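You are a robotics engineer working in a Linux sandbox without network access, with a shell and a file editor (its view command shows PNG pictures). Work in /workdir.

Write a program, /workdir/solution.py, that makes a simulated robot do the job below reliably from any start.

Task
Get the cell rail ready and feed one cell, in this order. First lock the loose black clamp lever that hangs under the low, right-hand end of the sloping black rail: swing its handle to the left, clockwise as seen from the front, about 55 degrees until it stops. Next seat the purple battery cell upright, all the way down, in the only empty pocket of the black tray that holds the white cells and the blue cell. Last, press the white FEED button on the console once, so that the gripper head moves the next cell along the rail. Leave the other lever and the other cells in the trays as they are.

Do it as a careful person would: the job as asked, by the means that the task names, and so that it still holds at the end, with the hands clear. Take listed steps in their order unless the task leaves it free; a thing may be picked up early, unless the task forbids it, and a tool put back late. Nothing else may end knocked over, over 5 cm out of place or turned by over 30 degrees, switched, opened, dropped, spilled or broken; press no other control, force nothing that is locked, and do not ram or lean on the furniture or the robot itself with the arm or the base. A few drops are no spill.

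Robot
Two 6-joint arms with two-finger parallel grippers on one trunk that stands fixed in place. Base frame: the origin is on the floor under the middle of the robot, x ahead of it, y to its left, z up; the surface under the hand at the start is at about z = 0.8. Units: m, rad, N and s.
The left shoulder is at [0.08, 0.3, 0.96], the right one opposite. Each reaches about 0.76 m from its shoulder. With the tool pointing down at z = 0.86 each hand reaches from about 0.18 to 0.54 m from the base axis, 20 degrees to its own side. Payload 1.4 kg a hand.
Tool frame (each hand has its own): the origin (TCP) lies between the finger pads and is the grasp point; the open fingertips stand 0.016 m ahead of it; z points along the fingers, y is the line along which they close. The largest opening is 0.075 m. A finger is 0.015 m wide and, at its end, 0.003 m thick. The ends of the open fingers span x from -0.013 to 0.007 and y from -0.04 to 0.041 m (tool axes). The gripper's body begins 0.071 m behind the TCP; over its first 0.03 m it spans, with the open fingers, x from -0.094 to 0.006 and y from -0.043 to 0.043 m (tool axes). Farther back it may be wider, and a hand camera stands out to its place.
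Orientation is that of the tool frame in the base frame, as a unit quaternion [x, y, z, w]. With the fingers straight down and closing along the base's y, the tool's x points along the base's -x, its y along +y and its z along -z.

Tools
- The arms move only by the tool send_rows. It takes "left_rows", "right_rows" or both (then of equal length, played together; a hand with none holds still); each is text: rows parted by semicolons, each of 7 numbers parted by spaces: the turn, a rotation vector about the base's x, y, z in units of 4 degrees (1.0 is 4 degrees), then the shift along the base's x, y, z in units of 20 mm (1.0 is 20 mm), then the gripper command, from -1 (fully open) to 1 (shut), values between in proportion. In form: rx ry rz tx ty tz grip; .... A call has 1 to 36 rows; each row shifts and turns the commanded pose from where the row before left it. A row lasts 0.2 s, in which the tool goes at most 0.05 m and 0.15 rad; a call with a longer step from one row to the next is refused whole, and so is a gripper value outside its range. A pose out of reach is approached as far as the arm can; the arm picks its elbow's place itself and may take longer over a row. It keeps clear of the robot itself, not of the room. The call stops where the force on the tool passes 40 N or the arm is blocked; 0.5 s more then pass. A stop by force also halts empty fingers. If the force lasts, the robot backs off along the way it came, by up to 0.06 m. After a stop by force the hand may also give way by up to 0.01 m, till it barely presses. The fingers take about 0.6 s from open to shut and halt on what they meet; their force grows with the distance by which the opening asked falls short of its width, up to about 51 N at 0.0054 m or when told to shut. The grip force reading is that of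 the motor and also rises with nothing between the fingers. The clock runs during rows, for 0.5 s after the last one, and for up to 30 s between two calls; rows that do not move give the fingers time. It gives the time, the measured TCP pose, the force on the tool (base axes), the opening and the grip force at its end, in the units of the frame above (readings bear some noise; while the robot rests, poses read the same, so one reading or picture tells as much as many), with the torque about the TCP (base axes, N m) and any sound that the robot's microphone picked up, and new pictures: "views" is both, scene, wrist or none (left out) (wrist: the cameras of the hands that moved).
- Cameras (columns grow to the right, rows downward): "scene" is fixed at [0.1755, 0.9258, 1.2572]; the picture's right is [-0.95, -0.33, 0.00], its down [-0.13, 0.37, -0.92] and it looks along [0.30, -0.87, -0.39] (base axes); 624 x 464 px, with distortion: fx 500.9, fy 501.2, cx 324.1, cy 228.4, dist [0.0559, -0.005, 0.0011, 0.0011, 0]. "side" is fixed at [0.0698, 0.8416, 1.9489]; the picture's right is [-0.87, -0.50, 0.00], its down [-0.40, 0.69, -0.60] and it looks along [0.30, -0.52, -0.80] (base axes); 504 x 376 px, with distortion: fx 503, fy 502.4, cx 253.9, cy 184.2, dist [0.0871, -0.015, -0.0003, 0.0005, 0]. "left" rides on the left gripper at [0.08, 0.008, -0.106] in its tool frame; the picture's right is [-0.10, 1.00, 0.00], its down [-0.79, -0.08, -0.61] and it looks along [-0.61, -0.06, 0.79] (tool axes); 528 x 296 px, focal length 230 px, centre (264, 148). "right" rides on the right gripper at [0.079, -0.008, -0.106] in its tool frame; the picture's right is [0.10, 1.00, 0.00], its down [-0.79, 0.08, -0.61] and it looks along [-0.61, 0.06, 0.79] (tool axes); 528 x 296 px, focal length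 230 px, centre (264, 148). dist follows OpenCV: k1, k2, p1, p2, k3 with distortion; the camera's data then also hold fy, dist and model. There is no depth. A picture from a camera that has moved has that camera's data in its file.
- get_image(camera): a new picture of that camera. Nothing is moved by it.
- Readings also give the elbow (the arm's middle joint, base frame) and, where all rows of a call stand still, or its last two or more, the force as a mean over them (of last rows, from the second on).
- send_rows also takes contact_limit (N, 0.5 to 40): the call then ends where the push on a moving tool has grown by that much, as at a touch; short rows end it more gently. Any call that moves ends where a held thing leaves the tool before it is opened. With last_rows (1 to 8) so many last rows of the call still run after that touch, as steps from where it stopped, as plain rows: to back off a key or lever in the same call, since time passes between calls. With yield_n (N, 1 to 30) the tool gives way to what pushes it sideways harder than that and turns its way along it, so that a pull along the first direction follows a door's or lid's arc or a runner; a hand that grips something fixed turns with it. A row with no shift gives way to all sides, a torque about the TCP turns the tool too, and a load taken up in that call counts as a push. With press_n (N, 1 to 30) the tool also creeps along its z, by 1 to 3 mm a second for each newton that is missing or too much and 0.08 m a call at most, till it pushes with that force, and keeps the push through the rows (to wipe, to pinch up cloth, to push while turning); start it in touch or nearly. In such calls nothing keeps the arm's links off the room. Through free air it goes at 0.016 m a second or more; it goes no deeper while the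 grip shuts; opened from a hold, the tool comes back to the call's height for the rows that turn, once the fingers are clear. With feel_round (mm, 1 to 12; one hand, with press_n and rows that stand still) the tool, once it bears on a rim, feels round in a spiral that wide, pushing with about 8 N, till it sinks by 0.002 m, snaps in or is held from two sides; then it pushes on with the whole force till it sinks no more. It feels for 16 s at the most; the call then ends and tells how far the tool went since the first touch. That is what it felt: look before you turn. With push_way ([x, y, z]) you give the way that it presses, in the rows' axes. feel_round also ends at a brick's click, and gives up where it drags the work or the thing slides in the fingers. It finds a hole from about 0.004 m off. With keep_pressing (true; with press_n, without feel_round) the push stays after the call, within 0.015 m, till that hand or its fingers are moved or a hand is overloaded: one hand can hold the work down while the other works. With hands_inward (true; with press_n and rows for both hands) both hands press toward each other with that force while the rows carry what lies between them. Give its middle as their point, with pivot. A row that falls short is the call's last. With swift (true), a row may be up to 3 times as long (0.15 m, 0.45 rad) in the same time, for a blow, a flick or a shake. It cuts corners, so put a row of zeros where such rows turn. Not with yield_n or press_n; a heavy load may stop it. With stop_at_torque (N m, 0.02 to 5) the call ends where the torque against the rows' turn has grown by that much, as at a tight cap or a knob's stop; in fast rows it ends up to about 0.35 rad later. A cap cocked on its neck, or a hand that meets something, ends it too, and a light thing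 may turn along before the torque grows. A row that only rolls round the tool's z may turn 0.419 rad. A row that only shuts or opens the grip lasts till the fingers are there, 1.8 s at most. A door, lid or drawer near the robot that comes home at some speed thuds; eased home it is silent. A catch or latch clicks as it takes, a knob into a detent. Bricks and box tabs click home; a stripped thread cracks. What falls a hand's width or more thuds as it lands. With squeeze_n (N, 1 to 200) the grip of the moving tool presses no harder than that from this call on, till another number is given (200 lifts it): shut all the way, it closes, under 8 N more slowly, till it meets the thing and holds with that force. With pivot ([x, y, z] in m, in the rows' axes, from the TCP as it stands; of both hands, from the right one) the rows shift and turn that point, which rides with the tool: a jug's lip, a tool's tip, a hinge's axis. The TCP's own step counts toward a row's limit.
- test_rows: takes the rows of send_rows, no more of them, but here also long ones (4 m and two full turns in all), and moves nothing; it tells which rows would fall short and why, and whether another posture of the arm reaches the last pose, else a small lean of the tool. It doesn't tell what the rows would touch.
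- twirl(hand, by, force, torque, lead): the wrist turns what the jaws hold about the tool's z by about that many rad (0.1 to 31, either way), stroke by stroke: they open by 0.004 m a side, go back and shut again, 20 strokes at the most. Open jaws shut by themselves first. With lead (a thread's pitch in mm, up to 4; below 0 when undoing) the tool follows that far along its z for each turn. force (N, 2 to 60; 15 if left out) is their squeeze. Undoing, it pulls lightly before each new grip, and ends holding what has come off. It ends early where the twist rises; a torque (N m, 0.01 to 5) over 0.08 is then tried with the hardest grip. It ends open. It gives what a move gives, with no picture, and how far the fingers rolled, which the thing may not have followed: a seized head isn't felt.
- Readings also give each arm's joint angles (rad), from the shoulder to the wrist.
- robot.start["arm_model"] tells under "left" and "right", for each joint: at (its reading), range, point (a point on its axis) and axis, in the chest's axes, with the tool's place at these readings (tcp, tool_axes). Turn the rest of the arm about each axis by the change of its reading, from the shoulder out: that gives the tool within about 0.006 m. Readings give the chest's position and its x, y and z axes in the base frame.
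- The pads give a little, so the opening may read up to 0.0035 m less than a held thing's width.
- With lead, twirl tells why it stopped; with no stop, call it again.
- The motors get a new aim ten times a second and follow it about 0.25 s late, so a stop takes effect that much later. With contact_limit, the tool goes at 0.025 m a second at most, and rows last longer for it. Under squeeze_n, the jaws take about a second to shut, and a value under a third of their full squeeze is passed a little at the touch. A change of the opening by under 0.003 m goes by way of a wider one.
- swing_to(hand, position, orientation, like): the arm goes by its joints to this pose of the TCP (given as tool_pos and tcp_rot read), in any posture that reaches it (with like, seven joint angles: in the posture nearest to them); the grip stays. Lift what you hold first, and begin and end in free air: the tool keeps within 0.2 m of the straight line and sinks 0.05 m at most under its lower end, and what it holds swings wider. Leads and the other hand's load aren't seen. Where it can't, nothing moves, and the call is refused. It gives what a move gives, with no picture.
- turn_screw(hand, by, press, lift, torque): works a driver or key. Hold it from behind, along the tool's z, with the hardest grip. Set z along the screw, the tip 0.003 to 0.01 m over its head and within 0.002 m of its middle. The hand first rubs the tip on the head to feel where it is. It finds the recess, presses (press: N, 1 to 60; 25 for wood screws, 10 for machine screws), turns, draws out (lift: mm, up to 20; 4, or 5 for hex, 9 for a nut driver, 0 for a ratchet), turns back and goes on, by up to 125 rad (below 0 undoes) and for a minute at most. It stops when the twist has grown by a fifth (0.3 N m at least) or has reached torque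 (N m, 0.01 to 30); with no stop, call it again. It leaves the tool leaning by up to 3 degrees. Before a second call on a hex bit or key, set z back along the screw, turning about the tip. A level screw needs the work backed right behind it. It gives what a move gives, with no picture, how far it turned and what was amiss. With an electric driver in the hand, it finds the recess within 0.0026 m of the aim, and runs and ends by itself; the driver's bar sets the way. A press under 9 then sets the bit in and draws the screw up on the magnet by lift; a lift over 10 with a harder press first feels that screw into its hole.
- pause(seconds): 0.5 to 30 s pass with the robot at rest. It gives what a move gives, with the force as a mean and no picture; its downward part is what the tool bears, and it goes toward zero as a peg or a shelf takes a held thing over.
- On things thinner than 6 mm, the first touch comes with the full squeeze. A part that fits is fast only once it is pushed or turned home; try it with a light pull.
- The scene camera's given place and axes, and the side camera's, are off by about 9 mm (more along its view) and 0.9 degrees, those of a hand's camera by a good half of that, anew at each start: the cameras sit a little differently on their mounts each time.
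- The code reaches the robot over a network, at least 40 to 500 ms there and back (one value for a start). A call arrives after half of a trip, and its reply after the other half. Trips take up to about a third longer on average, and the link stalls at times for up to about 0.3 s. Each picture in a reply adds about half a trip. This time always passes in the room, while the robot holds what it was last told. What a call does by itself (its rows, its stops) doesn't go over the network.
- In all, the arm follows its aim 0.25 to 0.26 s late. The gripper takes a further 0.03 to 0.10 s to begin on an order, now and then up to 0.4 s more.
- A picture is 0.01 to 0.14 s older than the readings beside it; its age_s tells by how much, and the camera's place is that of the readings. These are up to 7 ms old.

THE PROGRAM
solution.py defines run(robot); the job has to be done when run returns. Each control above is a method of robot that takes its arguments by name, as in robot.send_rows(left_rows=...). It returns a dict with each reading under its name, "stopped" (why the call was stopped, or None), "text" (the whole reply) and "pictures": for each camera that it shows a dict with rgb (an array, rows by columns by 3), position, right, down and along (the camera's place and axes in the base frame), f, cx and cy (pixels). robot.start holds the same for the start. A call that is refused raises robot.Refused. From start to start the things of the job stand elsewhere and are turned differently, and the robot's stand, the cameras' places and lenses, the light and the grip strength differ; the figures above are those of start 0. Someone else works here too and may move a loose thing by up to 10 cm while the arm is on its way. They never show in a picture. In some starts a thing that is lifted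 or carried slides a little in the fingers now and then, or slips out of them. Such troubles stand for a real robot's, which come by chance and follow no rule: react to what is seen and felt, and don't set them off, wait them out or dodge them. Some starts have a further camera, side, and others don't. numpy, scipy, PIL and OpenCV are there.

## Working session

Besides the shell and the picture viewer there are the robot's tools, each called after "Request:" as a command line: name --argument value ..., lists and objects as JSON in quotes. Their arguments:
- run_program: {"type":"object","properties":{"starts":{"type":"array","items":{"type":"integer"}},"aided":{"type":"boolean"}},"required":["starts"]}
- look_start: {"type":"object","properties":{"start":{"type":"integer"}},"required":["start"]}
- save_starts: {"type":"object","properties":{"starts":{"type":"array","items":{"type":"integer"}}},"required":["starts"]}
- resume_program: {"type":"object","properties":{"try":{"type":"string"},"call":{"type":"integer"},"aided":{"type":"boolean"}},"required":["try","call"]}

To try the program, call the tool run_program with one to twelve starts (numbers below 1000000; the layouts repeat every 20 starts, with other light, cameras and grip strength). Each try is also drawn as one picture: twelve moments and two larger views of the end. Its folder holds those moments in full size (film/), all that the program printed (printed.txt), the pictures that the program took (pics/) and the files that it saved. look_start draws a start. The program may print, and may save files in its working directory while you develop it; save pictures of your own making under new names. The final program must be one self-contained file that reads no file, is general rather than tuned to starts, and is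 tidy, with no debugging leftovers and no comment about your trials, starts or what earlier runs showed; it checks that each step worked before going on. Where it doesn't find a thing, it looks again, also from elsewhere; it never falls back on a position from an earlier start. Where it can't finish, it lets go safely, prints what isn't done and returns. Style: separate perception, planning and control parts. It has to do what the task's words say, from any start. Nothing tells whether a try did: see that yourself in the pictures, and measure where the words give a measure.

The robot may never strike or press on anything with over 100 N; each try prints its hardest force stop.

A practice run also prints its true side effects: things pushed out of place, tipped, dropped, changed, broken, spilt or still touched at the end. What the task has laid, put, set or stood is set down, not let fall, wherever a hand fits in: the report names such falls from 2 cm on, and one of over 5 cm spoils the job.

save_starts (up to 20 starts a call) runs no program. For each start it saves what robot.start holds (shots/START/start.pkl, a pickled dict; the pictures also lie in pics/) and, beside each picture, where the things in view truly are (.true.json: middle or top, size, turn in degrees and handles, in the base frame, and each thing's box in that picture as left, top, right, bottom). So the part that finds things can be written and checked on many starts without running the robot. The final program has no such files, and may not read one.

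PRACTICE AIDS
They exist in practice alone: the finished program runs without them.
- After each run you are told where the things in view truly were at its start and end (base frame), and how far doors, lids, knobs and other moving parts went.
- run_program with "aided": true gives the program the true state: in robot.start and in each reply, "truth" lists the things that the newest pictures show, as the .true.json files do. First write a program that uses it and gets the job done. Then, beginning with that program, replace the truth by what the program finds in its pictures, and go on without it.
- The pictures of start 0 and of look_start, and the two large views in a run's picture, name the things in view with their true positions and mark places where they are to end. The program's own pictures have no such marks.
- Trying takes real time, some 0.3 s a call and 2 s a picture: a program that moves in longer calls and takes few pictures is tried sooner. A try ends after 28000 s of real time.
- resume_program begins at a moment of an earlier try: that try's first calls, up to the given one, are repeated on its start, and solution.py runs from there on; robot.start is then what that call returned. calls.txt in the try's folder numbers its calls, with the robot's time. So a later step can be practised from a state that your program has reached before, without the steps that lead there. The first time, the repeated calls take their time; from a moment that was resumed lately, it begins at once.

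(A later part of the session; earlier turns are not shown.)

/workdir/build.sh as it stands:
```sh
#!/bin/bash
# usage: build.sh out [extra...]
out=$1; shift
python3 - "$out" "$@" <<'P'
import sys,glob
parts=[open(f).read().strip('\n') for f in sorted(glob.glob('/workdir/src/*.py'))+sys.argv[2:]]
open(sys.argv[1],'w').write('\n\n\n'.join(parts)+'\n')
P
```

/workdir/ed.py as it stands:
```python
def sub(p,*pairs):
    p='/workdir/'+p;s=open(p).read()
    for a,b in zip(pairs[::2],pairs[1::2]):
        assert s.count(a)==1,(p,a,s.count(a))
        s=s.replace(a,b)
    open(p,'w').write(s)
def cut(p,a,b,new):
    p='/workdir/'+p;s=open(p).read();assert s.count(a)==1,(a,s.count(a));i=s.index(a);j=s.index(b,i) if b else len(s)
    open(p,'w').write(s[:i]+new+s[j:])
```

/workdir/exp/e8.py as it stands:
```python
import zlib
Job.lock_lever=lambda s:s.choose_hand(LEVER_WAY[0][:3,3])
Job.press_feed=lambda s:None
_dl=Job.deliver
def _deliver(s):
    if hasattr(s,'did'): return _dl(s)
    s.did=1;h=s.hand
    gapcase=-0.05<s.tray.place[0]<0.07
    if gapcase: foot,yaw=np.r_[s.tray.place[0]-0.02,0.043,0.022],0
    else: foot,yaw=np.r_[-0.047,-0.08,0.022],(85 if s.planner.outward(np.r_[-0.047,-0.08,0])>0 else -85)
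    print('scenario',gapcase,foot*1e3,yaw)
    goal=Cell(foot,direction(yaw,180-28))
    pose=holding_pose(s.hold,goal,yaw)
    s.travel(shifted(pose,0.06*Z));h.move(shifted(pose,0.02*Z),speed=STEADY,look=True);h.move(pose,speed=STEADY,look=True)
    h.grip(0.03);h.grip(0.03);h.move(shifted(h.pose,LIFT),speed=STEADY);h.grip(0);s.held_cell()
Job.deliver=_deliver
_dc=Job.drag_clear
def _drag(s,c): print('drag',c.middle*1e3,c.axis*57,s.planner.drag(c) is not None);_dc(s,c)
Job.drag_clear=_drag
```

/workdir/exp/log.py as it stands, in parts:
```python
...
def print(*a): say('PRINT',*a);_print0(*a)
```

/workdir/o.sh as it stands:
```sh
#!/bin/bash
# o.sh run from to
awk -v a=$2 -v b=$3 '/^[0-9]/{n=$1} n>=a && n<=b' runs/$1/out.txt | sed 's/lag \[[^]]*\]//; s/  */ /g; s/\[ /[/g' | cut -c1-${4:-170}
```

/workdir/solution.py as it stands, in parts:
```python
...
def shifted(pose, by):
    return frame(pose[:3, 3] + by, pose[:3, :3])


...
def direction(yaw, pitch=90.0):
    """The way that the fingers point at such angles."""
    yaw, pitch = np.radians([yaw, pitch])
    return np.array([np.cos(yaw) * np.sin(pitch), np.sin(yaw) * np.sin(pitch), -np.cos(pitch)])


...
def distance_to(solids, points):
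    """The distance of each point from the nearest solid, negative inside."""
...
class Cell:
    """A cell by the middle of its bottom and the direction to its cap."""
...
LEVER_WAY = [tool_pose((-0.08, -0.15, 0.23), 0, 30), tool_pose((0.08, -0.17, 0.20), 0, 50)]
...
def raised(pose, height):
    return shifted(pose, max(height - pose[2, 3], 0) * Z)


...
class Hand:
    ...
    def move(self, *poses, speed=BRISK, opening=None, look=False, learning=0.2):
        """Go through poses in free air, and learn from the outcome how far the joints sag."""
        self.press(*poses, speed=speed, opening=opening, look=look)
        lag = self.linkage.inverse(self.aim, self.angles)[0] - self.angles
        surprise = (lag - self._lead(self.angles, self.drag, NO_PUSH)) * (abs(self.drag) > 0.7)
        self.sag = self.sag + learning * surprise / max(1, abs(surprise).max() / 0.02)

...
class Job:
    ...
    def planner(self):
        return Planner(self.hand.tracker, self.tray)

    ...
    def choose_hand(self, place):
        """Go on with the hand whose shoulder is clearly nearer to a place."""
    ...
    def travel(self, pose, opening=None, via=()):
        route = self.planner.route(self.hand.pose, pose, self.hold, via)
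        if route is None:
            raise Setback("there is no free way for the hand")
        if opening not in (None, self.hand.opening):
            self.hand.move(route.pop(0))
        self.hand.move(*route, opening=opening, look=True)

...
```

Request:
run_program --starts '[8,3,2]' --aided true

```text
start 8: the program ran to its end; ended at 99 s after 40 calls; force stops 0; side effects: none; picture: runs/023_start8/film.png
truly, at the start (base frame, m): right black clamp lever middle [0.801, -0.383, 0.982], turned to 55.0 degrees (shut 0.0, open 55.0); purple returned cell middle [0.315, -0.229, 0.835], turned -104.0 degrees; black infeed tray pocket eight top [0.512, -0.097, 0.803], turned -90.0 degrees; white feed button middle [0.517, -0.179, 0.857], slid to -0.0 (shut 0.0, open 0.003); green cycle button middle [0.517, -0.299, 0.857], slid to -0.0 (shut 0.0, open 0.003); yellow label button middle [0.517, -0.259, 0.857], slid to -0.0 (shut 0.0, open 0.003); black reset button middle [0.517, -0.339, 0.857], slid to -0.0 (shut 0.0, open 0.003); tester contact pin middle [0.522, 0.338, 0.854], slid to -0.0 (shut 0.0, open 0.004); red tester probe middle [0.522, 0.23, 0.856], slid to 0.0 (shut 0.0, open 0.013); blue push button middle [0.517, -0.219, 0.857], slid to -0.0 (shut 0.0, open 0.003); red emergency stop middle [0.517, -0.392, 0.877], slid to 0.0 (shut 0.0, open 0.006); red main switch middle [0.571, -0.392, 0.862], turned to 90.0 degrees (shut 0.0, open 90.0); orange charge button middle [0.52, 0.452, 0.845], slid to -0.0 (shut 0.0, open 0.003); new cell middle [0.474, -0.097, 0.838], turned -61.0 degrees; green test button middle [0.603, 0.222, 0.845], slid to -0.0 (shut 0.0, open 0.003); green finished tray middle [0.51, 0.11, 0.813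], turned -90.0 degrees
truly, at the end (base frame, m): right black clamp lever middle [0.801, -0.383, 0.982], turned to 55.0 degrees (shut 0.0, open 55.0); purple returned cell middle [0.511, -0.097, 0.838], turned -95.0 degrees; black infeed tray pocket eight top [0.512, -0.097, 0.803], turned -90.0 degrees; white feed button middle [0.517, -0.179, 0.857], slid to -0.0 (shut 0.0, open 0.003); tester contact pin middle [0.522, 0.338, 0.854], slid to -0.0 (shut 0.0, open 0.004); red tester probe middle [0.522, 0.23, 0.856], slid to 0.0 (shut 0.0, open 0.013); orange charge button middle [0.52, 0.452, 0.845], slid to -0.0 (shut 0.0, open 0.003); green cycle button middle [0.517, -0.299, 0.857], slid to -0.0 (shut 0.0, open 0.003); green test button middle [0.603, 0.222, 0.845], slid to -0.0 (shut 0.0, open 0.003); yellow label button middle [0.517, -0.259, 0.857], slid to -0.0 (shut 0.0, open 0.003); black reset button middle [0.517, -0.339, 0.857], slid to -0.0 (shut 0.0, open 0.003); red emergency stop middle [0.517, -0.392, 0.877], slid to 0.0 (shut 0.0, open 0.006); green finished tray middle [0.51, 0.11, 0.813], turned -90.0 degrees; blue push button middle [0.517, -0.219, 0.857], slid to -0.0 (shut 0.0, open 0.003); labelled cell middle [0.567, 0.129, 0.838], turned -27.0 degrees; labelled cell middle [0.529, 0.091, 0.838], turned -161.0 degrees
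truly, parts that move: right black clamp lever turns from 0 (shut) to 55 (open) degrees: 55 at the start, 55 to 55 on the way, 55 at the end; white feed button slides from 0 (shut) to 3 (open) mm: -0 at the start, -0 to -0 on the way, -0 at the end; green cycle button slides from 0 (shut) to 3 (open) mm: -0 at the start, -0 to -0 on the way, -0 at the end; yellow label button slides from 0 (shut) to 3 (open) mm: -0 at the start, -0 to -0 on the way, -0 at the end; black reset button slides from 0 (shut) to 3 (open) mm: -0 at the start, -0 to -0 on the way, -0 at the end; tester contact pin slides from 0 (shut) to 4 (open) mm: -0 at the start, -0 to -0 on the way, -0 at the end; red tester probe slides from 0 (shut) to 13 (open) mm: 0 at the start, 0 to 0 on the way, 0 at the end; blue push button slides from 0 (shut) to 3 (open) mm: -0 at the start, -0 to -0 on the way, -0 at the end
Done: lock the clamp lever.
scenario True [-54.1  43.   22. ] 0
Setback: there is no free way for the hand.
Done: seat the purple cell.
Done: press FEED.

start 3: the program ran to its end; ended at 97 s after 42 calls; force stops 0; side effects: none; picture: runs/023_start3/film.png
truly, at the start (base frame, m): right black clamp lever middle [0.801, -0.383, 0.982], turned to 55.0 degrees (shut 0.0, open 55.0); purple returned cell middle [0.294, -0.104, 0.835], turned -63.0 degrees; black infeed tray pocket eight top [0.499, -0.097, 0.803], turned -90.0 degrees; white feed button middle [0.517, -0.179, 0.857], slid to -0.0 (shut 0.0, open 0.003); green cycle button middle [0.517, -0.299, 0.857], slid to -0.0 (shut 0.0, open 0.003); black reset button middle [0.517, -0.339, 0.857], slid to -0.0 (shut 0.0, open 0.003); yellow label button middle [0.517, -0.259, 0.857], slid to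 -0.0 (shut 0.0, open 0.003); tester contact pin middle [0.522, 0.338, 0.854], slid to -0.0 (shut 0.0, open 0.004); red tester probe middle [0.522, 0.23, 0.856], slid to 0.0 (shut 0.0, open 0.013); blue push button middle [0.517, -0.219, 0.857], slid to -0.0 (shut 0.0, open 0.003); red emergency stop middle [0.517, -0.392, 0.877], slid to 0.0 (shut 0.0, open 0.006); orange charge button middle [0.52, 0.452, 0.845], slid to -0.0 (shut 0.0, open 0.003); red main switch middle [0.571, -0.392, 0.862], turned to 90.0 degrees (shut 0.0, open 90.0); new cell middle [0.461, -0.097, 0.838], turned -61.0 degrees; green test button middle [0.603, 0.222, 0.845], slid to -0.0 (shut 0.0, open 0.003); green finished tray middle [0.497, 0.11, 0.813], turned -90.0 degrees
truly, at the end (base frame, m): right black clamp lever middle [0.801, -0.383, 0.982], turned to 55.0 degrees (shut 0.0, open 55.0); purple returned cell middle [0.498, -0.097, 0.838], turned -78.0 degrees; black infeed tray pocket eight top [0.499, -0.097, 0.803], turned -90.0 degrees; white feed button middle [0.517, -0.179, 0.857], slid to -0.0 (shut 0.0, open 0.003); tester contact pin middle [0.522, 0.338, 0.854], slid to -0.0 (shut 0.0, open 0.004); red tester probe middle [0.522, 0.23, 0.856], slid to 0.0 (shut 0.0, open 0.013); orange charge button middle [0.52, 0.452, 0.845], slid to -0.0 (shut 0.0, open 0.003); green test button middle [0.603, 0.222, 0.845], slid to -0.0 (shut 0.0, open 0.003); green finished tray middle [0.497, 0.11, 0.813], turned -90.0 degrees; labelled cell middle [0.554, 0.129, 0.838], turned -27.0 degrees; green cycle button middle [0.517, -0.299, 0.857], slid to -0.0 (shut 0.0, open 0.003); labelled cell middle [0.516, 0.091, 0.838], turned -161.0 degrees; black reset button middle [0.517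, -0.339, 0.857], slid to -0.0 (shut 0.0, open 0.003); yellow label button middle [0.517, -0.259, 0.857], slid to -0.0 (shut 0.0, open 0.003); red emergency stop middle [0.517, -0.392, 0.877], slid to 0.0 (shut 0.0, open 0.006); red charger probe middle [0.518, 0.521, 0.856], slid to 0.0 (shut 0.0, open 0.013)
truly, parts that move: right black clamp lever turns from 0 (shut) to 55 (open) degrees: 55 at the start, 55 to 55 on the way, 55 at the end; white feed button slides from 0 (shut) to 3 (open) mm: -0 at the start, -0 to -0 on the way, -0 at the end; green cycle button slides from 0 (shut) to 3 (open) mm: -0 at the start, -0 to -0 on the way, -0 at the end; black reset button slides from 0 (shut) to 3 (open) mm: -0 at the start, -0 to -0 on the way, -0 at the end; yellow label button slides from 0 (shut) to 3 (open) mm: -0 at the start, -0 to -0 on the way, -0 at the end; tester contact pin slides from 0 (shut) to 4 (open) mm: -0 at the start, -0 to -0 on the way, -0 at the end; red tester probe slides from 0 (shut) to 13 (open) mm: 0 at the start, 0 to 0 on the way, 0 at the end; blue push button slides from 0 (shut) to 3 (open) mm: -0 at the start, -0 to -0 on the way, -0 at the end
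Done: lock the clamp lever.
scenario True [-57.2  43.   22. ] 0
Setback: there is no free way for the hand.
Done: seat the purple cell.
Done: press FEED.

start 2: the program ran to its end; ended at 101 s after 40 calls; force stops 0; side effects: none; picture: runs/023_start2/film.png
truly, at the start (base frame, m): right black clamp lever middle [0.801, -0.283, 0.982], turned to 55.0 degrees (shut 0.0, open 55.0); purple returned cell middle [0.427, -0.203, 0.835], turned -129.0 degrees; black infeed tray pocket eight top [0.592, 0.003, 0.803], turned -90.0 degrees; white feed button middle [0.517, -0.079, 0.857], slid to -0.0 (shut 0.0, open 0.003); red emergency stop middle [0.517, -0.292, 0.877], slid to 0.0 (shut 0.0, open 0.006); red tester probe middle [0.522, 0.33, 0.856], slid to 0.0 (shut 0.0, open 0.013); black reset button middle [0.517, -0.239, 0.857], slid to -0.0 (shut 0.0, open 0.003); green cycle button middle [0.517, -0.199, 0.857], slid to -0.0 (shut 0.0, open 0.003); red main switch middle [0.571, -0.292, 0.862], turned to 90.0 degrees (shut 0.0, open 90.0); yellow label button middle [0.517, -0.159, 0.857], slid to -0.0 (shut 0.0, open 0.003); green test button middle [0.603, 0.322, 0.845], slid to -0.0 (shut 0.0, open 0.003); blue push button middle [0.517, -0.119, 0.857], slid to -0.0 (shut 0.0, open 0.003); green finished tray middle [0.59, 0.21, 0.813], turned -90.0 degrees; labelled cell middle [0.609, 0.191, 0.838], turned -161.0 degrees; new cell middle [0.554, 0.117, 0.838], turned -110.0 degrees; cleaning brush middle [0.52, -0.52, 0.817], turned -96.0 degrees
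truly, at the end (base frame, m): right black clamp lever middle [0.801, -0.283, 0.982], turned to 55.0 degrees (shut 0.0, open 55.0); purple returned cell middle [0.593, 0.004, 0.838], turned -113.0 degrees; black infeed tray pocket eight top [0.592, 0.003, 0.803], turned -90.0 degrees; white feed button middle [0.517, -0.079, 0.857], slid to -0.0 (shut 0.0, open 0.003); red tester probe middle [0.522, 0.33, 0.856], slid to 0.0 (shut 0.0, open 0.013); green test button middle [0.603, 0.322, 0.845], slid to -0.0 (shut 0.0, open 0.003); red emergency stop middle [0.517, -0.292, 0.877], slid to 0.0 (shut 0.0, open 0.006); green finished tray middle [0.59, 0.21, 0.813], turned -90.0 degrees; black reset button middle [0.517, -0.239, 0.857], slid to -0.0 (shut 0.0, open 0.003); labelled cell middle [0.609, 0.191, 0.838], turned -161.0 degrees; new cell middle [0.554, 0.117, 0.838], turned -110.0 degrees; green cycle button middle [0.517, -0.199, 0.857], slid to -0.0 (shut 0.0, open 0.003); labelled cell middle [0.647, 0.229, 0.838], turned -27.0 degrees; new cell middle [0.592, 0.117, 0.838], turned 129.0 degrees; yellow label button middle [0.517, -0.159, 0.857], slid to -0.0 (shut 0.0, open 0.003); new cell middle [0.554, 0.079, 0.838], turned 94.0 degrees
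truly, parts that move: right black clamp lever turns from 0 (shut) to 55 (open) degrees: 55 at the start, 55 to 55 on the way, 55 at the end; white feed button slides from 0 (shut) to 3 (open) mm: -0 at the start, -0 to -0 on the way, -0 at the end; red emergency stop slides from 0 (shut) to 6 (open) mm: 0 at the start, 0 to 0 on the way, 0 at the end; red tester probe slides from 0 (shut) to 13 (open) mm: 0 at the start, 0 to 0 on the way, 0 at the end; black reset button slides from 0 (shut) to 3 (open) mm: -0 at the start, -0 to -0 on the way, -0 at the end; green cycle button slides from 0 (shut) to 3 (open) mm: -0 at the start, -0 to -0 on the way, -0 at the end; red main switch turns from 0 (shut) to 90 (open) degrees: 90 at the start, 90 to 90 on the way, 90 at the end; yellow label button slides from 0 (shut) to 3 (open) mm: -0 at the start, -0 to -0 on the way, -0 at the end
Done: lock the clamp lever.
scenario True [37. 43. 22.] 0
Setback: there is no free way for the hand.
Done: seat the purple cell.
Done: press FEED.
```

```bash
cd /workdir && python3 - <<'P'
from ed import *
sub('exp/e8.py','s.travel(shifted(pose,0.06*Z));','h.move(raised(h.pose,0.15),raised(pose,0.15),look=True);')
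sub('exp/e8.py','gapcase=-0.05<s.tray.place[0]<0.07','gapcase=-0.05<s.tray.place[0]<0.07 and s.last_seen[1]>-0.1')
sub('exp/e8.py','np.r_[s.tray.place[0]-0.02,0.043,0.022]','np.r_[-0.035,0.043,0.022]')
P
./build.sh solution.py exp/log.py exp/e8.py
```

```text
(no output)
```

Request:
run_program --starts '[8,2]' --aided true

```text
start 8: the program ran to its end; ended at 89 s after 37 calls; force stops 0; side effects: none; picture: runs/024_start8/film.png
truly, at the start (base frame, m): right black clamp lever middle [0.801, -0.383, 0.982], turned to 55.0 degrees (shut 0.0, open 55.0); purple returned cell middle [0.315, -0.229, 0.835], turned -104.0 degrees; black infeed tray pocket eight top [0.512, -0.097, 0.803], turned -90.0 degrees; white feed button middle [0.517, -0.179, 0.857], slid to -0.0 (shut 0.0, open 0.003); green cycle button middle [0.517, -0.299, 0.857], slid to -0.0 (shut 0.0, open 0.003); yellow label button middle [0.517, -0.259, 0.857], slid to -0.0 (shut 0.0, open 0.003); black reset button middle [0.517, -0.339, 0.857], slid to -0.0 (shut 0.0, open 0.003); tester contact pin middle [0.522, 0.338, 0.854], slid to -0.0 (shut 0.0, open 0.004); red tester probe middle [0.522, 0.23, 0.856], slid to 0.0 (shut 0.0, open 0.013); blue push button middle [0.517, -0.219, 0.857], slid to -0.0 (shut 0.0, open 0.003); red emergency stop middle [0.517, -0.392, 0.877], slid to 0.0 (shut 0.0, open 0.006); red main switch middle [0.571, -0.392, 0.862], turned to 90.0 degrees (shut 0.0, open 90.0); orange charge button middle [0.52, 0.452, 0.845], slid to -0.0 (shut 0.0, open 0.003); new cell middle [0.474, -0.097, 0.838], turned -61.0 degrees; green test button middle [0.603, 0.222, 0.845], slid to -0.0 (shut 0.0, open 0.003); green finished tray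 middle [0.51, 0.11, 0.813], turned -90.0 degrees
truly, at the end (base frame, m): right black clamp lever middle [0.801, -0.383, 0.982], turned to 55.0 degrees (shut 0.0, open 55.0); purple returned cell middle [0.512, -0.097, 0.838], turned -96.0 degrees; black infeed tray pocket eight top [0.512, -0.097, 0.803], turned -90.0 degrees; white feed button middle [0.517, -0.179, 0.857], slid to -0.0 (shut 0.0, open 0.003); tester contact pin middle [0.522, 0.338, 0.854], slid to -0.0 (shut 0.0, open 0.004); red tester probe middle [0.522, 0.23, 0.856], slid to 0.0 (shut 0.0, open 0.013); orange charge button middle [0.52, 0.452, 0.845], slid to -0.0 (shut 0.0, open 0.003); green cycle button middle [0.517, -0.299, 0.857], slid to -0.0 (shut 0.0, open 0.003); green test button middle [0.603, 0.222, 0.845], slid to -0.0 (shut 0.0, open 0.003); yellow label button middle [0.517, -0.259, 0.857], slid to -0.0 (shut 0.0, open 0.003); black reset button middle [0.517, -0.339, 0.857], slid to -0.0 (shut 0.0, open 0.003); red emergency stop middle [0.517, -0.392, 0.877], slid to 0.0 (shut 0.0, open 0.006); green finished tray middle [0.51, 0.11, 0.813], turned -90.0 degrees; blue push button middle [0.517, -0.219, 0.857], slid to -0.0 (shut 0.0, open 0.003); labelled cell middle [0.567, 0.129, 0.838], turned -27.0 degrees; labelled cell middle [0.529, 0.091, 0.838], turned -161.0 degrees
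truly, parts that move: right black clamp lever turns from 0 (shut) to 55 (open) degrees: 55 at the start, 55 to 55 on the way, 55 at the end; white feed button slides from 0 (shut) to 3 (open) mm: -0 at the start, -0 to -0 on the way, -0 at the end; green cycle button slides from 0 (shut) to 3 (open) mm: -0 at the start, -0 to -0 on the way, -0 at the end; yellow label button slides from 0 (shut) to 3 (open) mm: -0 at the start, -0 to -0 on the way, -0 at the end; black reset button slides from 0 (shut) to 3 (open) mm: -0 at the start, -0 to -0 on the way, -0 at the end; tester contact pin slides from 0 (shut) to 4 (open) mm: -0 at the start, -0 to -0 on the way, -0 at the end; red tester probe slides from 0 (shut) to 13 (open) mm: 0 at the start, 0 to 0 on the way, 0 at the end; blue push button slides from 0 (shut) to 3 (open) mm: -0 at the start, -0 to -0 on the way, -0 at the end
Done: lock the clamp lever.
scenario True [-35.  43.  22.] 0
Setback: the right arm cannot reach where it has to go.
Done: seat the purple cell.
Done: press FEED.

start 2: the program ran to its end; ended at 231 s after 83 calls; force stops 0; side effects: none; picture: runs/024_start2/film.png
truly, at the start (base frame, m): right black clamp lever middle [0.801, -0.283, 0.982], turned to 55.0 degrees (shut 0.0, open 55.0); purple returned cell middle [0.427, -0.203, 0.835], turned -129.0 degrees; black infeed tray pocket eight top [0.592, 0.003, 0.803], turned -90.0 degrees; white feed button middle [0.517, -0.079, 0.857], slid to -0.0 (shut 0.0, open 0.003); red emergency stop middle [0.517, -0.292, 0.877], slid to 0.0 (shut 0.0, open 0.006); red tester probe middle [0.522, 0.33, 0.856], slid to 0.0 (shut 0.0, open 0.013); black reset button middle [0.517, -0.239, 0.857], slid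 to -0.0 (shut 0.0, open 0.003); green cycle button middle [0.517, -0.199, 0.857], slid to -0.0 (shut 0.0, open 0.003); red main switch middle [0.571, -0.292, 0.862], turned to 90.0 degrees (shut 0.0, open 90.0); yellow label button middle [0.517, -0.159, 0.857], slid to -0.0 (shut 0.0, open 0.003); green test button middle [0.603, 0.322, 0.845], slid to -0.0 (shut 0.0, open 0.003); blue push button middle [0.517, -0.119, 0.857], slid to -0.0 (shut 0.0, open 0.003); green finished tray middle [0.59, 0.21, 0.813], turned -90.0 degrees; labelled cell middle [0.609, 0.191, 0.838], turned -161.0 degrees; new cell middle [0.554, 0.117, 0.838], turned -110.0 degrees; cleaning brush middle [0.52, -0.52, 0.817], turned -96.0 degrees
truly, at the end (base frame, m): right black clamp lever middle [0.801, -0.283, 0.982], turned to 55.0 degrees (shut 0.0, open 55.0); purple returned cell middle [0.593, 0.004, 0.838], turned -142.0 degrees; black infeed tray pocket eight top [0.592, 0.003, 0.803], turned -90.0 degrees; white feed button middle [0.517, -0.079, 0.857], slid to -0.0 (shut 0.0, open 0.003); red tester probe middle [0.522, 0.33, 0.856], slid to 0.0 (shut 0.0, open 0.013); green test button middle [0.603, 0.322, 0.845], slid to -0.0 (shut 0.0, open 0.003); green finished tray middle [0.59, 0.21, 0.813], turned -90.0 degrees; red emergency stop middle [0.517, -0.292, 0.877], slid to 0.0 (shut 0.0, open 0.006); labelled cell middle [0.609, 0.191, 0.838], turned -161.0 degrees; black reset button middle [0.517, -0.239, 0.857], slid to -0.0 (shut 0.0, open 0.003); new cell middle [0.554, 0.117, 0.838], turned -110.0 degrees; green cycle button middle [0.517, -0.199, 0.857], slid to -0.0 (shut 0.0, open 0.003); labelled cell middle [0.647, 0.229, 0.838], turned -27.0 degrees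; new cell middle [0.592, 0.117, 0.838], turned 129.0 degrees; new cell middle [0.554, 0.079, 0.838], turned 94.0 degrees; yellow label button middle [0.517, -0.159, 0.857], slid to -0.0 (shut 0.0, open 0.003)
truly, parts that move: right black clamp lever turns from 0 (shut) to 55 (open) degrees: 55 at the start, 55 to 55 on the way, 55 at the end; white feed button slides from 0 (shut) to 3 (open) mm: -0 at the start, -0 to -0 on the way, -0 at the end; red emergency stop slides from 0 (shut) to 6 (open) mm: 0 at the start, 0 to 0 on the way, 0 at the end; red tester probe slides from 0 (shut) to 13 (open) mm: 0 at the start, 0 to 0 on the way, 0 at the end; black reset button slides from 0 (shut) to 3 (open) mm: -0 at the start, -0 to -0 on the way, -0 at the end; green cycle button slides from 0 (shut) to 3 (open) mm: -0 at the start, -0 to -0 on the way, -0 at the end; red main switch turns from 0 (shut) to 90 (open) degrees: 90 at the start, 90 to 90 on the way, 90 at the end; yellow label button slides from 0 (shut) to 3 (open) mm: -0 at the start, -0 to -0 on the way, -0 at the end
Done: lock the clamp lever.
scenario False [-47. -80.  22.] 85
Setback: the cell is not in the fingers.
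drag [-55.5 -36.2  10.3] [-1.3 57.  -0. ] True
Setback: the fingers had no room round the cell.
Done: seat the purple cell.
Done: press FEED.
```

```bash
cd /workdir && ./o.sh 024_start2 8 45 190 | grep -v marks
```

```text
8 grip<pick_up<seat_cell 23.9 at [-89.6 -125.3 52.2] err [0.5 -0.5 0.3] [0.2 0.3 -0.2] w 20.2 
9 move<pick_up<seat_cell 25.9 at [-89.6 -125.8 66.9] err [-0. -0.5 -0.4] [0.2 -0.1 -0.2] w 20.2 
 foot_slide -0.5 foot [-86.9 -124.7 15.1] true-err [3.1 0. 0.1] tilt 0 vs 0.4 
PRINT scenario False [-47. -80. 22.] 85
10 move<_deliver<seat_cell 30.8 at [-45.6 -59.9 149.9] err [-0.5 -1.7 -0.1] [0.2 -0.2 -0.6] w 20.2 
11 move<_deliver<seat_cell 33.5 at [-47.7 -58.8 88.4] err [-2.6 -0.6 -0.7] [0. 0.4 -0.2] w 20.2 
12 move<_deliver<seat_cell 35.4 at [-48.7 -59.1 70.2] err [-3.6 -0.9 1.2] [-0.1 0.7 -0.2] w 20.2 
13 grip<_deliver<seat_cell 37.0 at [-47.3 -58.5 69.8] err [-2.2 -0.3 0.8] [0. 0.3 -0.1] w 30.1 
14 grip<_deliver<seat_cell 38.4 at [-47.3 -58.5 69.8] err [-2.2 -0.3 0.8] [0. 0.3 -0.1] w 30.1 
15 move<_deliver<seat_cell 40.5 at [-45.3 -58. 110.1] err [2. 0.5 0.3] [-0.1 -0.3 0.1] w 30.1 
16 grip<_deliver<seat_cell 42.0 at [-45.1 -58.1 110.8] err [2.2 0.4 1. ] [-0.1 -0.3 0.3] w 0.0 
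17 look<held_cell<_deliver<seat_cell 42.9 at [-44.8 -58.1 110.2] err [2.5 0.4 0.4] [-0.1 -0.2 0.4] w 0.0 
PRINT Setback: the cell is not in the fingers.
18 move<travel<look_at 44.6 at [-44. -58.1 112.6] err [0.8 -0. 2.4] [0.1 -0.3 0.1] w 0.0 
19 move<travel<look_at 47.8 at [-104.4 9.7 217.2] err [1.1 -0.3 -0.3] [0.1 -0.4 0.1] w 59.8 
 follow_tray [74.8 82.3 3. ] -0.1 100/139
20 move<travel<look_at 51.9 at [-175.1 -87.8 235.7] err [-1.1 2.3 0.8] [0.1 0.1 0.6] w 59.8 
21 move<travel<look_at 55.2 at [-90. -46.4 128.6] err [0.4 -1. -0.7] [-0.2 -0. -0.4] w 59.8 
 find_cell [-55.5 -36.2 10.3] ax [1.3 -57. 0. ] true-err [1.5 -0.2 -0.7] tilt 90 vs 90.0 11/48 41/48
22 move<travel<look_at 59.1 at [-41.5 -96.3 106.4] err [0.5 1.5 -0.2] [0.1 -0.2 0.3] w 59.8 
 follow_cell [-56.4 -35.8 9.7] ax [-0.3 -57. 0. ] true-err [0.6 0.2 -1.3] tilt 90 vs 90.0 41/48
23 move<travel<look_at 65.4 at [-58.7 37.3 98.4] err [0.3 -1.7 0.2] [-0.1 -0. -0.3] w 59.8 
 follow_cell [-55.4 -47.4 10.5] ax [-0.8 57. -0. ] true-err [1.6 -11.4 -0.5] tilt 90 vs 90.0 21/30
 plan_grasp None 
PRINT drag [-55.5 -36.2 10.3] [-1.3 57. -0. ] True
24 move<travel<drag_clear 67.2 at [-58.5 37.4 114.3] err [0.1 0. -0.7] [-0.1 -0.2 -0.1] w 59.8 
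25 move<travel<drag_clear 70.2 at [-56. -33.3 74.7] err [-0.4 2.4 -0.7] [0.2 0. 0.1] w 10.3 
26 move<drag_clear<_drag 72.3 at [-54.9 -35.2 41.3] err [0.7 0.5 0.9] [0. -0. 0.] w 10.3 
27 drag_clear<_drag<pick_up 74.7 at [-55.7 -35.9 34.9] err [-0.1 -0.3 -0.4] [-0.1 0. -0. ] w 11.9 
28 drag_clear<_drag<pick_up 77.6 at [-88.8 -35.1 35.4] err [6.8 0.5 0. ] [0.5 -1.2 -0.3] w 11.9 
29 move<drag_clear<_drag 80.5 at [-88.7 -35.6 72.9] err [0.1 -0.5 -2.5] [-0.1 0.4 -0.1] w 11.9 
PRINT Setback: the fingers had no room round the cell.
30 move<travel<look_at 82.3 at [-88.7 -36.6 111.9] err [-0. -1. -3.1] [0. 0.3 -0.1] w 11.9 
31 move<travel<look_at 88.1 at [-104. 7.7 217.9] err [1.8 -2.4 0.5] [0.1 -0.2 -0.6] w 60.1 
 follow_tray [74.9 82.3 3. ] -0.1 111/140
32 move<travel<look_at 90.9 at [-131.7 -62.1 244.4] err [-0.2 2. 1.5] [0.1 -0.3 0.6] w 60.1 
33 move<travel<look_at 93.8 at [-116.8 -50. 129.7] err [1.1 -2.6 0.4] [0. -0.3 -0.5] w 60.1 
 find_cell [-88.7 -36.2 10.3] ax [-0.5 -57. 0. ] true-err [-0.7 0.8 -0.7] tilt 90 vs 90.0 6/48 35/48
34 move<travel<look_at 97.0 at [-52.7 -111.7 99.6] err [0.3 1.1 1.4] [-0.2 -0.2 0.4] w 60.1 
 follow_cell [-88.5 -35.9 10.2] ax [-0.3 -57. 0. ] true-err [-0.5 1.1 -0.8] tilt 90 vs 90.0 24/33
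 plan_grasp (90.0, array([35., 0., 8.]), 89, 0.06) 
35 move<travel<pick_up 101.4 at [-88.9 -35.2 58.1] err [-0.2 1. -0.2] [0. 0.2 -0.2] w 60.1 
 follow_cell [-88.2 -36.5 10.1] ax [-0.3 57. -0. ] true-err [-0.2 0.5 -0.9] tilt 90 vs 90.0 35/48
36 move<pick_up<seat_cell 103.7 at [-88.6 -35.8 18.9] err [-0.4 0.7 0.9] [0.2 -0.1 0. ] w 60.1 
 follow_cell [-88.2 -36.5 10.7] ax [0. 57. -0.] true-err [-0.2 0.5 -0.3] tilt 90 vs 90.0 43/48
37 grip<pick_up<seat_cell 105.6 at [-88.8 -35.9 17.4] err [-0.6 0.6 -0.7] [0.1 -0.1 0.1] w 20.2 
38 move<pick_up<seat_cell 107.5 at [-89.2 -36.5 31.6] err [-0.5 -0.6 -0.7] [-0.1 0.2 -0. ] w 20.2 
 foot_slide 0.5 foot [-89. -72.1 25. ] true-err [-0.2 -0.1 -0.1] tilt 90 vs 90.1 
 foot_slide 0.5 foot [-89. -72.1 25. ] true-err [-0.2 -0.1 -0.1] tilt 90 vs 90.1 
39 move<travel<set_down 111.0 at [-111.4 -49.2 41.4] err [-1. 0.3 -0.6] [0. 0.1 -0.2] w 20.2 UNANCHORED
 foot_slide 0.3 foot [-90.4 -78. 34.7] true-err [-0. 0.3 0.7] tilt 90 vs 89.9 
40 move<set_down<empty_hand 112.9 at [-110.4 -50. 25.4] err [-0. -0.6 0.4] [0.1 -0. -0.1] w 20.2 
41 lower<set_down<empty_hand 114.6 at [-110.3 -50.3 17.4] err [0.1 -0.3 0.4] [0.1 -0.1 0.1] w 20.2 UNANCHORED
42 lower<set_down<empty_hand 116.5 at [-110.4 -50.1 17. ] err [-0.1 0.2 4.6] [0. 0. 0.] w 20.2 UNANCHORED
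43 release<set_down<empty_hand 118.2 at [-110.5 -49.8 17.5] err [-0.1 0.3 0.4] [-0. -0. 0.2] w 20.2 
44 grip<release<set_down<empty_hand 119.9 at [-110.4 -50. 17.4] err [0. 0.1 0.3] [-0. -0. 0.2] w 60.1 
45 move<release<set_down 122.1 at [-109.7 -50.3 56.4] err [0.7 -0.3 -0.9] [-0.1 0.2 -0.2] w 60.1 
```

```bash
cd /workdir && cat > exp/e9.py <<'P'
import zlib
Job.lock_lever=lambda s:s.choose_hand(LEVER_WAY[0][:3,3])
Job.press_feed=lambda s:None
_lc=Job.locate_cell
def _locate(s):
    c=_lc(s)
    if hasattr(s,'rng'): return c
    s.rng=np.random.default_rng(zlib.crc32(np.asarray(s.hand.robot.start['pictures']['left']['rgb']).tobytes()))
    while True:
        d=direction(s.rng.uniform(0,360))*s.rng.uniform(.015,.1);n=Cell(c.foot+d*[1,1,0],c.axis)
        if distance_to(s.planner.solids,n.middle)>.04 and n.foot[0]>-.25: break
    print('fake cell move',d*1e3);s.last_seen=n.middle
    return n
Job.locate_cell=_locate
_dl=Job.deliver
def _deliver(s):
    if not hasattr(s,'did'):
        s.did=1;d=np.r_[s.rng.uniform(-.08,.02),s.rng.uniform(-.0,.01),s.rng.uniform(-.1,.1)];print('fake tray move',d*1e3)
        s.tray=replace(s.tray,place=s.tray.place+d)
    return _dl(s)
Job.deliver=_deliver
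P
./build.sh solution.py exp/log.py exp/e9.py
```

```text
(no output)
```

Request:
run_program --starts '[0,4,5,9]' --aided true

```text
start 0: the program ran to its end; ended at 106 s after 45 calls; force stops 0; side effects: none; picture: runs/025_start0/film.png
truly, at the start (base frame, m): right black clamp lever middle [0.801, 0.217, 0.982], turned to 55.0 degrees (shut 0.0, open 55.0); purple returned cell middle [0.336, 0.317, 0.835], turned -24.0 degrees; black infeed tray pocket eight top [0.432, 0.503, 0.803], turned -90.0 degrees; white feed button middle [0.517, 0.421, 0.857], slid to -0.0 (shut 0.0, open 0.003); green cycle button middle [0.517, 0.301, 0.857], slid to -0.0 (shut 0.0, open 0.003); black reset button middle [0.517, 0.261, 0.857], slid to -0.0 (shut 0.0, open 0.003); yellow label button middle [0.517, 0.341, 0.857], slid to -0.0 (shut 0.0, open 0.003); blue push button middle [0.517, 0.381, 0.857], slid to -0.0 (shut 0.0, open 0.003); red emergency stop middle [0.517, 0.208, 0.877], slid to 0.0 (shut 0.0, open 0.006); red air valve middle [0.544, -0.312, 0.935], turned to 90.0 degrees (shut 0.0, open 90.0); black pressure knob middle [0.544, -0.357, 0.942], turned to 250.0 degrees (shut 0.0, open 300.0); red main switch middle [0.571, 0.208, 0.862], turned to 90.0 degrees (shut 0.0, open 90.0); sponge middle [0.525, -0.15, 0.816]; new cell middle [0.394, 0.503, 0.838], turned -61.0 degrees; new cell middle [0.394, 0.541, 0.838], turned -99.0 degrees; blue returned cell middle [0.432, 0.541, 0.838], turned -70.0 degrees
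truly, at the end (base frame, m): right black clamp lever middle [0.801, 0.217, 0.982], turned to 55.0 degrees (shut 0.0, open 55.0); purple returned cell middle [0.432, 0.503, 0.838], turned 5.0 degrees; black infeed tray pocket eight top [0.432, 0.503, 0.803], turned -90.0 degrees; white feed button middle [0.517, 0.421, 0.857], slid to -0.0 (shut 0.0, open 0.003); red air valve middle [0.544, -0.312, 0.935], turned to 90.0 degrees (shut 0.0, open 90.0); black pressure knob middle [0.544, -0.357, 0.942], turned to 250.0 degrees (shut 0.0, open 300.0); green cycle button middle [0.517, 0.301, 0.857], slid to -0.0 (shut 0.0, open 0.003); yellow label button middle [0.517, 0.341, 0.857], slid to -0.0 (shut 0.0, open 0.003); black reset button middle [0.517, 0.261, 0.857], slid to -0.0 (shut 0.0, open 0.003); red emergency stop middle [0.517, 0.208, 0.877], slid to 0.0 (shut 0.0, open 0.006); blue push button middle [0.517, 0.381, 0.857], slid to -0.0 (shut 0.0, open 0.003); new cell middle [0.394, 0.503, 0.838], turned -61.0 degrees; new cell middle [0.394, 0.541, 0.838], turned -99.0 degrees; red main switch middle [0.571, 0.208, 0.862], turned to 90.0 degrees (shut 0.0, open 90.0); sponge middle [0.525, -0.15, 0.816]; blue returned cell middle [0.432, 0.541, 0.838], turned -70.0 degrees
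truly, parts that move: right black clamp lever turns from 0 (shut) to 55 (open) degrees: 55 at the start, 55 to 55 on the way, 55 at the end; white feed button slides from 0 (shut) to 3 (open) mm: -0 at the start, -0 to -0 on the way, -0 at the end; green cycle button slides from 0 (shut) to 3 (open) mm: -0 at the start, -0 to -0 on the way, -0 at the end; black reset button slides from 0 (shut) to 3 (open) mm: -0 at the start, -0 to -0 on the way, -0 at the end; yellow label button slides from 0 (shut) to 3 (open) mm: -0 at the start, -0 to -0 on the way, -0 at the end; blue push button slides from 0 (shut) to 3 (open) mm: -0 at the start, -0 to -0 on the way, -0 at the end; red emergency stop slides from 0 (shut) to 6 (open) mm: 0 at the start, 0 to 0 on the way, 0 at the end; red air valve turns from 0 (shut) to 90 (open) degrees: 90 at the start, 90 to 90 on the way, 90 at the end
Done: lock the clamp lever.
fake cell move [ 42.1 -61.5  -0. ]
Setback: the cell is not where it was.
fake tray move [-33.1   4.9  14.5]
Setback: the tray is not where it was.
Done: seat the purple cell.
Done: press FEED.

start 4: the program ran to its end; ended at 143 s after 54 calls; force stops 0; side effects: none; picture: runs/025_start4/film.png
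truly, at the start (base frame, m): right black clamp lever middle [0.801, -0.283, 0.982], turned to 55.0 degrees (shut 0.0, open 55.0); purple returned cell middle [0.27, -0.057, 0.835], turned 29.0 degrees; black infeed tray pocket eight top [0.484, 0.003, 0.803], turned -90.0 degrees; white feed button middle [0.517, -0.079, 0.857], slid to -0.0 (shut 0.0, open 0.003); red emergency stop middle [0.517, -0.292, 0.877], slid to 0.0 (shut 0.0, open 0.006); red tester probe middle [0.522, 0.33, 0.856], slid to 0.0 (shut 0.0, open 0.013); black reset button middle [0.517, -0.239, 0.857], slid to -0.0 (shut 0.0, open 0.003); green finished tray middle [0.482, 0.21, 0.813], turned -90.0 degrees; labelled cell middle [0.501, 0.191, 0.838], turned -161.0 degrees; green cycle button middle [0.517, -0.199, 0.857], slid to -0.0 (shut 0.0, open 0.003); labelled cell middle [0.539, 0.229, 0.838], turned -27.0 degrees; red main switch middle [0.571, -0.292, 0.862], turned to 90.0 degrees (shut 0.0, open 90.0); labelled cell middle [0.539, 0.191, 0.838], turned -136.0 degrees; yellow label button middle [0.517, -0.159, 0.857], slid to -0.0 (shut 0.0, open 0.003); new cell middle [0.446, 0.117, 0.838], turned -110.0 degrees; new cell middle [0.484, 0.117, 0.838], turned 129.0 degrees
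truly, at the end (base frame, m): right black clamp lever middle [0.801, -0.283, 0.982], turned to 55.0 degrees (shut 0.0, open 55.0); purple returned cell middle [0.485, 0.004, 0.838], turned 15.0 degrees; black infeed tray pocket eight top [0.484, 0.003, 0.803], turned -90.0 degrees; white feed button middle [0.517, -0.079, 0.857], slid to -0.0 (shut 0.0, open 0.003); red tester probe middle [0.522, 0.33, 0.856], slid to 0.0 (shut 0.0, open 0.013); green finished tray middle [0.482, 0.21, 0.813], turned -90.0 degrees; labelled cell middle [0.501, 0.191, 0.838], turned -161.0 degrees; labelled cell middle [0.539, 0.229, 0.838], turned -27.0 degrees; labelled cell middle [0.539, 0.191, 0.838], turned -136.0 degrees; new cell middle [0.446, 0.117, 0.838], turned -110.0 degrees; new cell middle [0.484, 0.117, 0.838], turned 129.0 degrees; red emergency stop middle [0.517, -0.292, 0.877], slid to 0.0 (shut 0.0, open 0.006); green test button middle [0.603, 0.322, 0.845], slid to -0.0 (shut 0.0, open 0.003); black reset button middle [0.517, -0.239, 0.857], slid to -0.0 (shut 0.0, open 0.003); new cell middle [0.446, 0.079, 0.838], turned 94.0 degrees; new cell middle [0.484, 0.079, 0.838], turned 46.0 degrees
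truly, parts that move: right black clamp lever turns from 0 (shut) to 55 (open) degrees: 55 at the start, 55 to 55 on the way, 55 at the end; white feed button slides from 0 (shut) to 3 (open) mm: -0 at the start, -0 to -0 on the way, -0 at the end; red emergency stop slides from 0 (shut) to 6 (open) mm: 0 at the start, 0 to 0 on the way, 0 at the end; red tester probe slides from 0 (shut) to 13 (open) mm: 0 at the start, 0 to 0 on the way, 0 at the end; black reset button slides from 0 (shut) to 3 (open) mm: -0 at the start, -0 to -0 on the way, -0 at the end; green cycle button slides from 0 (shut) to 3 (open) mm: -0 at the start, -0 to -0 on the way, -0 at the end; red main switch turns from 0 (shut) to 90 (open) degrees: 90 at the start, 90 to 90 on the way, 90 at the end; yellow label button slides from 0 (shut) to 3 (open) mm: -0 at the start, -0 to -0 on the way, -0 at the end
Done: lock the clamp lever.
fake cell move [ 31.6 -27.6  -0. ]
Setback: the cell is not where it was.
fake tray move [-64.3   8.7  75.2]
Setback: the tray is not where it was.
Done: seat the purple cell.
Done: press FEED.

start 5: the program ran to its end; ended at 138 s after 50 calls; force stops 0; side effects: none; picture: runs/025_start5/film.png
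truly, at the start (base frame, m): right black clamp lever middle [0.801, -0.383, 0.982], turned to 55.0 degrees (shut 0.0, open 55.0); purple returned cell middle [0.373, -0.306, 0.835], turned 26.0 degrees; black infeed tray pocket eight top [0.62, -0.097, 0.803], turned -90.0 degrees; white feed button middle [0.517, -0.179, 0.857], slid to -0.0 (shut 0.0, open 0.003); green cycle button middle [0.517, -0.299, 0.857], slid to -0.0 (shut 0.0, open 0.003); yellow label button middle [0.517, -0.259, 0.857], slid to -0.0 (shut 0.0, open 0.003); black reset button middle [0.517, -0.339, 0.857], slid to -0.0 (shut 0.0, open 0.003); tester contact pin middle [0.522, 0.338, 0.854], slid to -0.0 (shut 0.0, open 0.004); blue push button middle [0.517, -0.219, 0.857], slid to -0.0 (shut 0.0, open 0.003); red tester probe middle [0.522, 0.23, 0.856], slid to 0.0 (shut 0.0, open 0.013); red emergency stop middle [0.517, -0.392, 0.877], slid to 0.0 (shut 0.0, open 0.006); red main switch middle [0.571, -0.392, 0.862], turned to 90.0 degrees (shut 0.0, open 90.0); orange charge button middle [0.52, 0.452, 0.845], slid to -0.0 (shut 0.0, open 0.003); green test button middle [0.603, 0.222, 0.845], slid to -0.0 (shut 0.0, open 0.003); red charger probe middle [0.518, 0.521, 0.856], slid to 0.0 (shut 0.0, open 0.013); black charge dial middle [0.597, 0.472, 0.849], turned to 0.0 degrees (shut 0.0, open 90.0)
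truly, at the end (base frame, m): right black clamp lever middle [0.801, -0.383, 0.982], turned to 55.0 degrees (shut 0.0, open 55.0); purple returned cell middle [0.621, -0.097, 0.838], turned 56.0 degrees; black infeed tray pocket eight top [0.62, -0.097, 0.803], turned -90.0 degrees; white feed button middle [0.517, -0.179, 0.857], slid to -0.0 (shut 0.0, open 0.003); tester contact pin middle [0.522, 0.338, 0.854], slid to -0.0 (shut 0.0, open 0.004); red tester probe middle [0.522, 0.23, 0.856], slid to 0.0 (shut 0.0, open 0.013); orange charge button middle [0.52, 0.452, 0.845], slid to -0.0 (shut 0.0, open 0.003); green cycle button middle [0.517, -0.299, 0.857], slid to -0.0 (shut 0.0, open 0.003); green test button middle [0.603, 0.222, 0.845], slid to -0.0 (shut 0.0, open 0.003); yellow label button middle [0.517, -0.259, 0.857], slid to -0.0 (shut 0.0, open 0.003); black reset button middle [0.517, -0.339, 0.857], slid to -0.0 (shut 0.0, open 0.003); red emergency stop middle [0.517, -0.392, 0.877], slid to 0.0 (shut 0.0, open 0.006); blue push button middle [0.517, -0.219, 0.857], slid to -0.0 (shut 0.0, open 0.003); red charger probe middle [0.518, 0.521, 0.856], slid to 0.0 (shut 0.0, open 0.013); black charge dial middle [0.597, 0.472, 0.849], turned to 0.0 degrees (shut 0.0, open 90.0); red main switch middle [0.571, -0.392, 0.862], turned to 90.0 degrees (shut 0.0, open 90.0)
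truly, parts that move: right black clamp lever turns from 0 (shut) to 55 (open) degrees: 55 at the start, 55 to 55 on the way, 55 at the end; white feed button slides from 0 (shut) to 3 (open) mm: -0 at the start, -0 to -0 on the way, -0 at the end; green cycle button slides from 0 (shut) to 3 (open) mm: -0 at the start, -0 to -0 on the way, -0 at the end; yellow label button slides from 0 (shut) to 3 (open) mm: -0 at the start, -0 to -0 on the way, -0 at the end; black reset button slides from 0 (shut) to 3 (open) mm: -0 at the start, -0 to -0 on the way, -0 at the end; tester contact pin slides from 0 (shut) to 4 (open) mm: -0 at the start, -0 to -0 on the way, -0 at the end; blue push button slides from 0 (shut) to 3 (open) mm: -0 at the start, -0 to -0 on the way, -0 at the end; red tester probe slides from 0 (shut) to 13 (open) mm: 0 at the start, 0 to 0 on the way, 0 at the end
Done: lock the clamp lever.
fake cell move [-52.   71.8  -0. ]
Setback: the cell is not where it was.
fake tray move [-3.   8.3 -2. ]
Setback: the tray is not where it was.
Done: seat the purple cell.
Done: press FEED.

start 9: the program ran to its end; ended at 117 s after 43 calls; force stops 0; side effects: none; picture: runs/025_start9/film.png
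truly, at the start (base frame, m): right black clamp lever middle [0.801, -0.433, 0.982], turned to 55.0 degrees (shut 0.0, open 55.0); purple returned cell middle [0.291, -0.367, 0.835], turned 63.0 degrees; black infeed tray pocket eight top [0.428, -0.147, 0.803], turned -90.0 degrees; white feed button middle [0.517, -0.229, 0.857], slid to -0.0 (shut 0.0, open 0.003); yellow label button middle [0.517, -0.309, 0.857], slid to -0.0 (shut 0.0, open 0.003); blue push button middle [0.517, -0.269, 0.857], slid to -0.0 (shut 0.0, open 0.003); tester contact pin middle [0.522, 0.288, 0.854], slid to -0.0 (shut 0.0, open 0.004); green cycle button middle [0.517, -0.349, 0.857], slid to -0.0 (shut 0.0, open 0.003); black reset button middle [0.517, -0.389, 0.857], slid to -0.0 (shut 0.0, open 0.003); new cell middle [0.39, -0.147, 0.838], turned -61.0 degrees; orange charge button middle [0.52, 0.402, 0.845], slid to -0.0 (shut 0.0, open 0.003); red tester probe middle [0.522, 0.18, 0.856], slid to 0.0 (shut 0.0, open 0.013); red emergency stop middle [0.517, -0.442, 0.877], slid to 0.0 (shut 0.0, open 0.006); new cell middle [0.39, -0.109, 0.838], turned -99.0 degrees; blue returned cell middle [0.428, -0.109, 0.838], turned -70.0 degrees; red charger probe middle [0.518, 0.471, 0.856], slid to 0.0 (shut 0.0, open 0.013)
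truly, at the end (base frame, m): right black clamp lever middle [0.801, -0.433, 0.982], turned to 55.0 degrees (shut 0.0, open 55.0); purple returned cell middle [0.429, -0.147, 0.838], turned 105.0 degrees; black infeed tray pocket eight top [0.428, -0.147, 0.803], turned -90.0 degrees; white feed button middle [0.517, -0.229, 0.857], slid to -0.0 (shut 0.0, open 0.003); tester contact pin middle [0.522, 0.288, 0.854], slid to -0.0 (shut 0.0, open 0.004); orange charge button middle [0.52, 0.402, 0.845], slid to -0.0 (shut 0.0, open 0.003); red tester probe middle [0.522, 0.18, 0.856], slid to 0.0 (shut 0.0, open 0.013); red charger probe middle [0.518, 0.471, 0.856], slid to 0.0 (shut 0.0, open 0.013); new cell middle [0.39, -0.147, 0.838], turned -61.0 degrees; black charge dial middle [0.597, 0.422, 0.849], turned to 0.0 degrees (shut 0.0, open 90.0); yellow label button middle [0.517, -0.309, 0.857], slid to -0.0 (shut 0.0, open 0.003); labelled cell middle [0.483, 0.079, 0.838], turned -27.0 degrees; blue push button middle [0.517, -0.269, 0.857], slid to -0.0 (shut 0.0, open 0.003); green test button middle [0.603, 0.172, 0.845], slid to -0.0 (shut 0.0, open 0.003); green cycle button middle [0.517, -0.349, 0.857], slid to -0.0 (shut 0.0, open 0.003); new cell middle [0.39, -0.109, 0.838], turned -99.0 degrees
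truly, parts that move: right black clamp lever turns from 0 (shut) to 55 (open) degrees: 55 at the start, 55 to 55 on the way, 55 at the end; white feed button slides from 0 (shut) to 3 (open) mm: -0 at the start, -0 to -0 on the way, -0 at the end; yellow label button slides from 0 (shut) to 3 (open) mm: -0 at the start, -0 to -0 on the way, -0 at the end; blue push button slides from 0 (shut) to 3 (open) mm: -0 at the start, -0 to -0 on the way, -0 at the end; tester contact pin slides from 0 (shut) to 4 (open) mm: -0 at the start, -0 to -0 on the way, -0 at the end; green cycle button slides from 0 (shut) to 3 (open) mm: -0 at the start, -0 to -0 on the way, -0 at the end; black reset button slides from 0 (shut) to 3 (open) mm: -0 at the start, -0 to -0 on the way, -0 at the end; orange charge button slides from 0 (shut) to 3 (open) mm: -0 at the start, -0 to -0 on the way, -0 at the end
Done: lock the clamp lever.
fake cell move [37.1 65.3 -0. ]
Setback: the cell is not where it was.
fake tray move [-62.4   8.2  96.3]
Setback: the tray is not where it was.
Done: seat the purple cell.
Done: press FEED.
```

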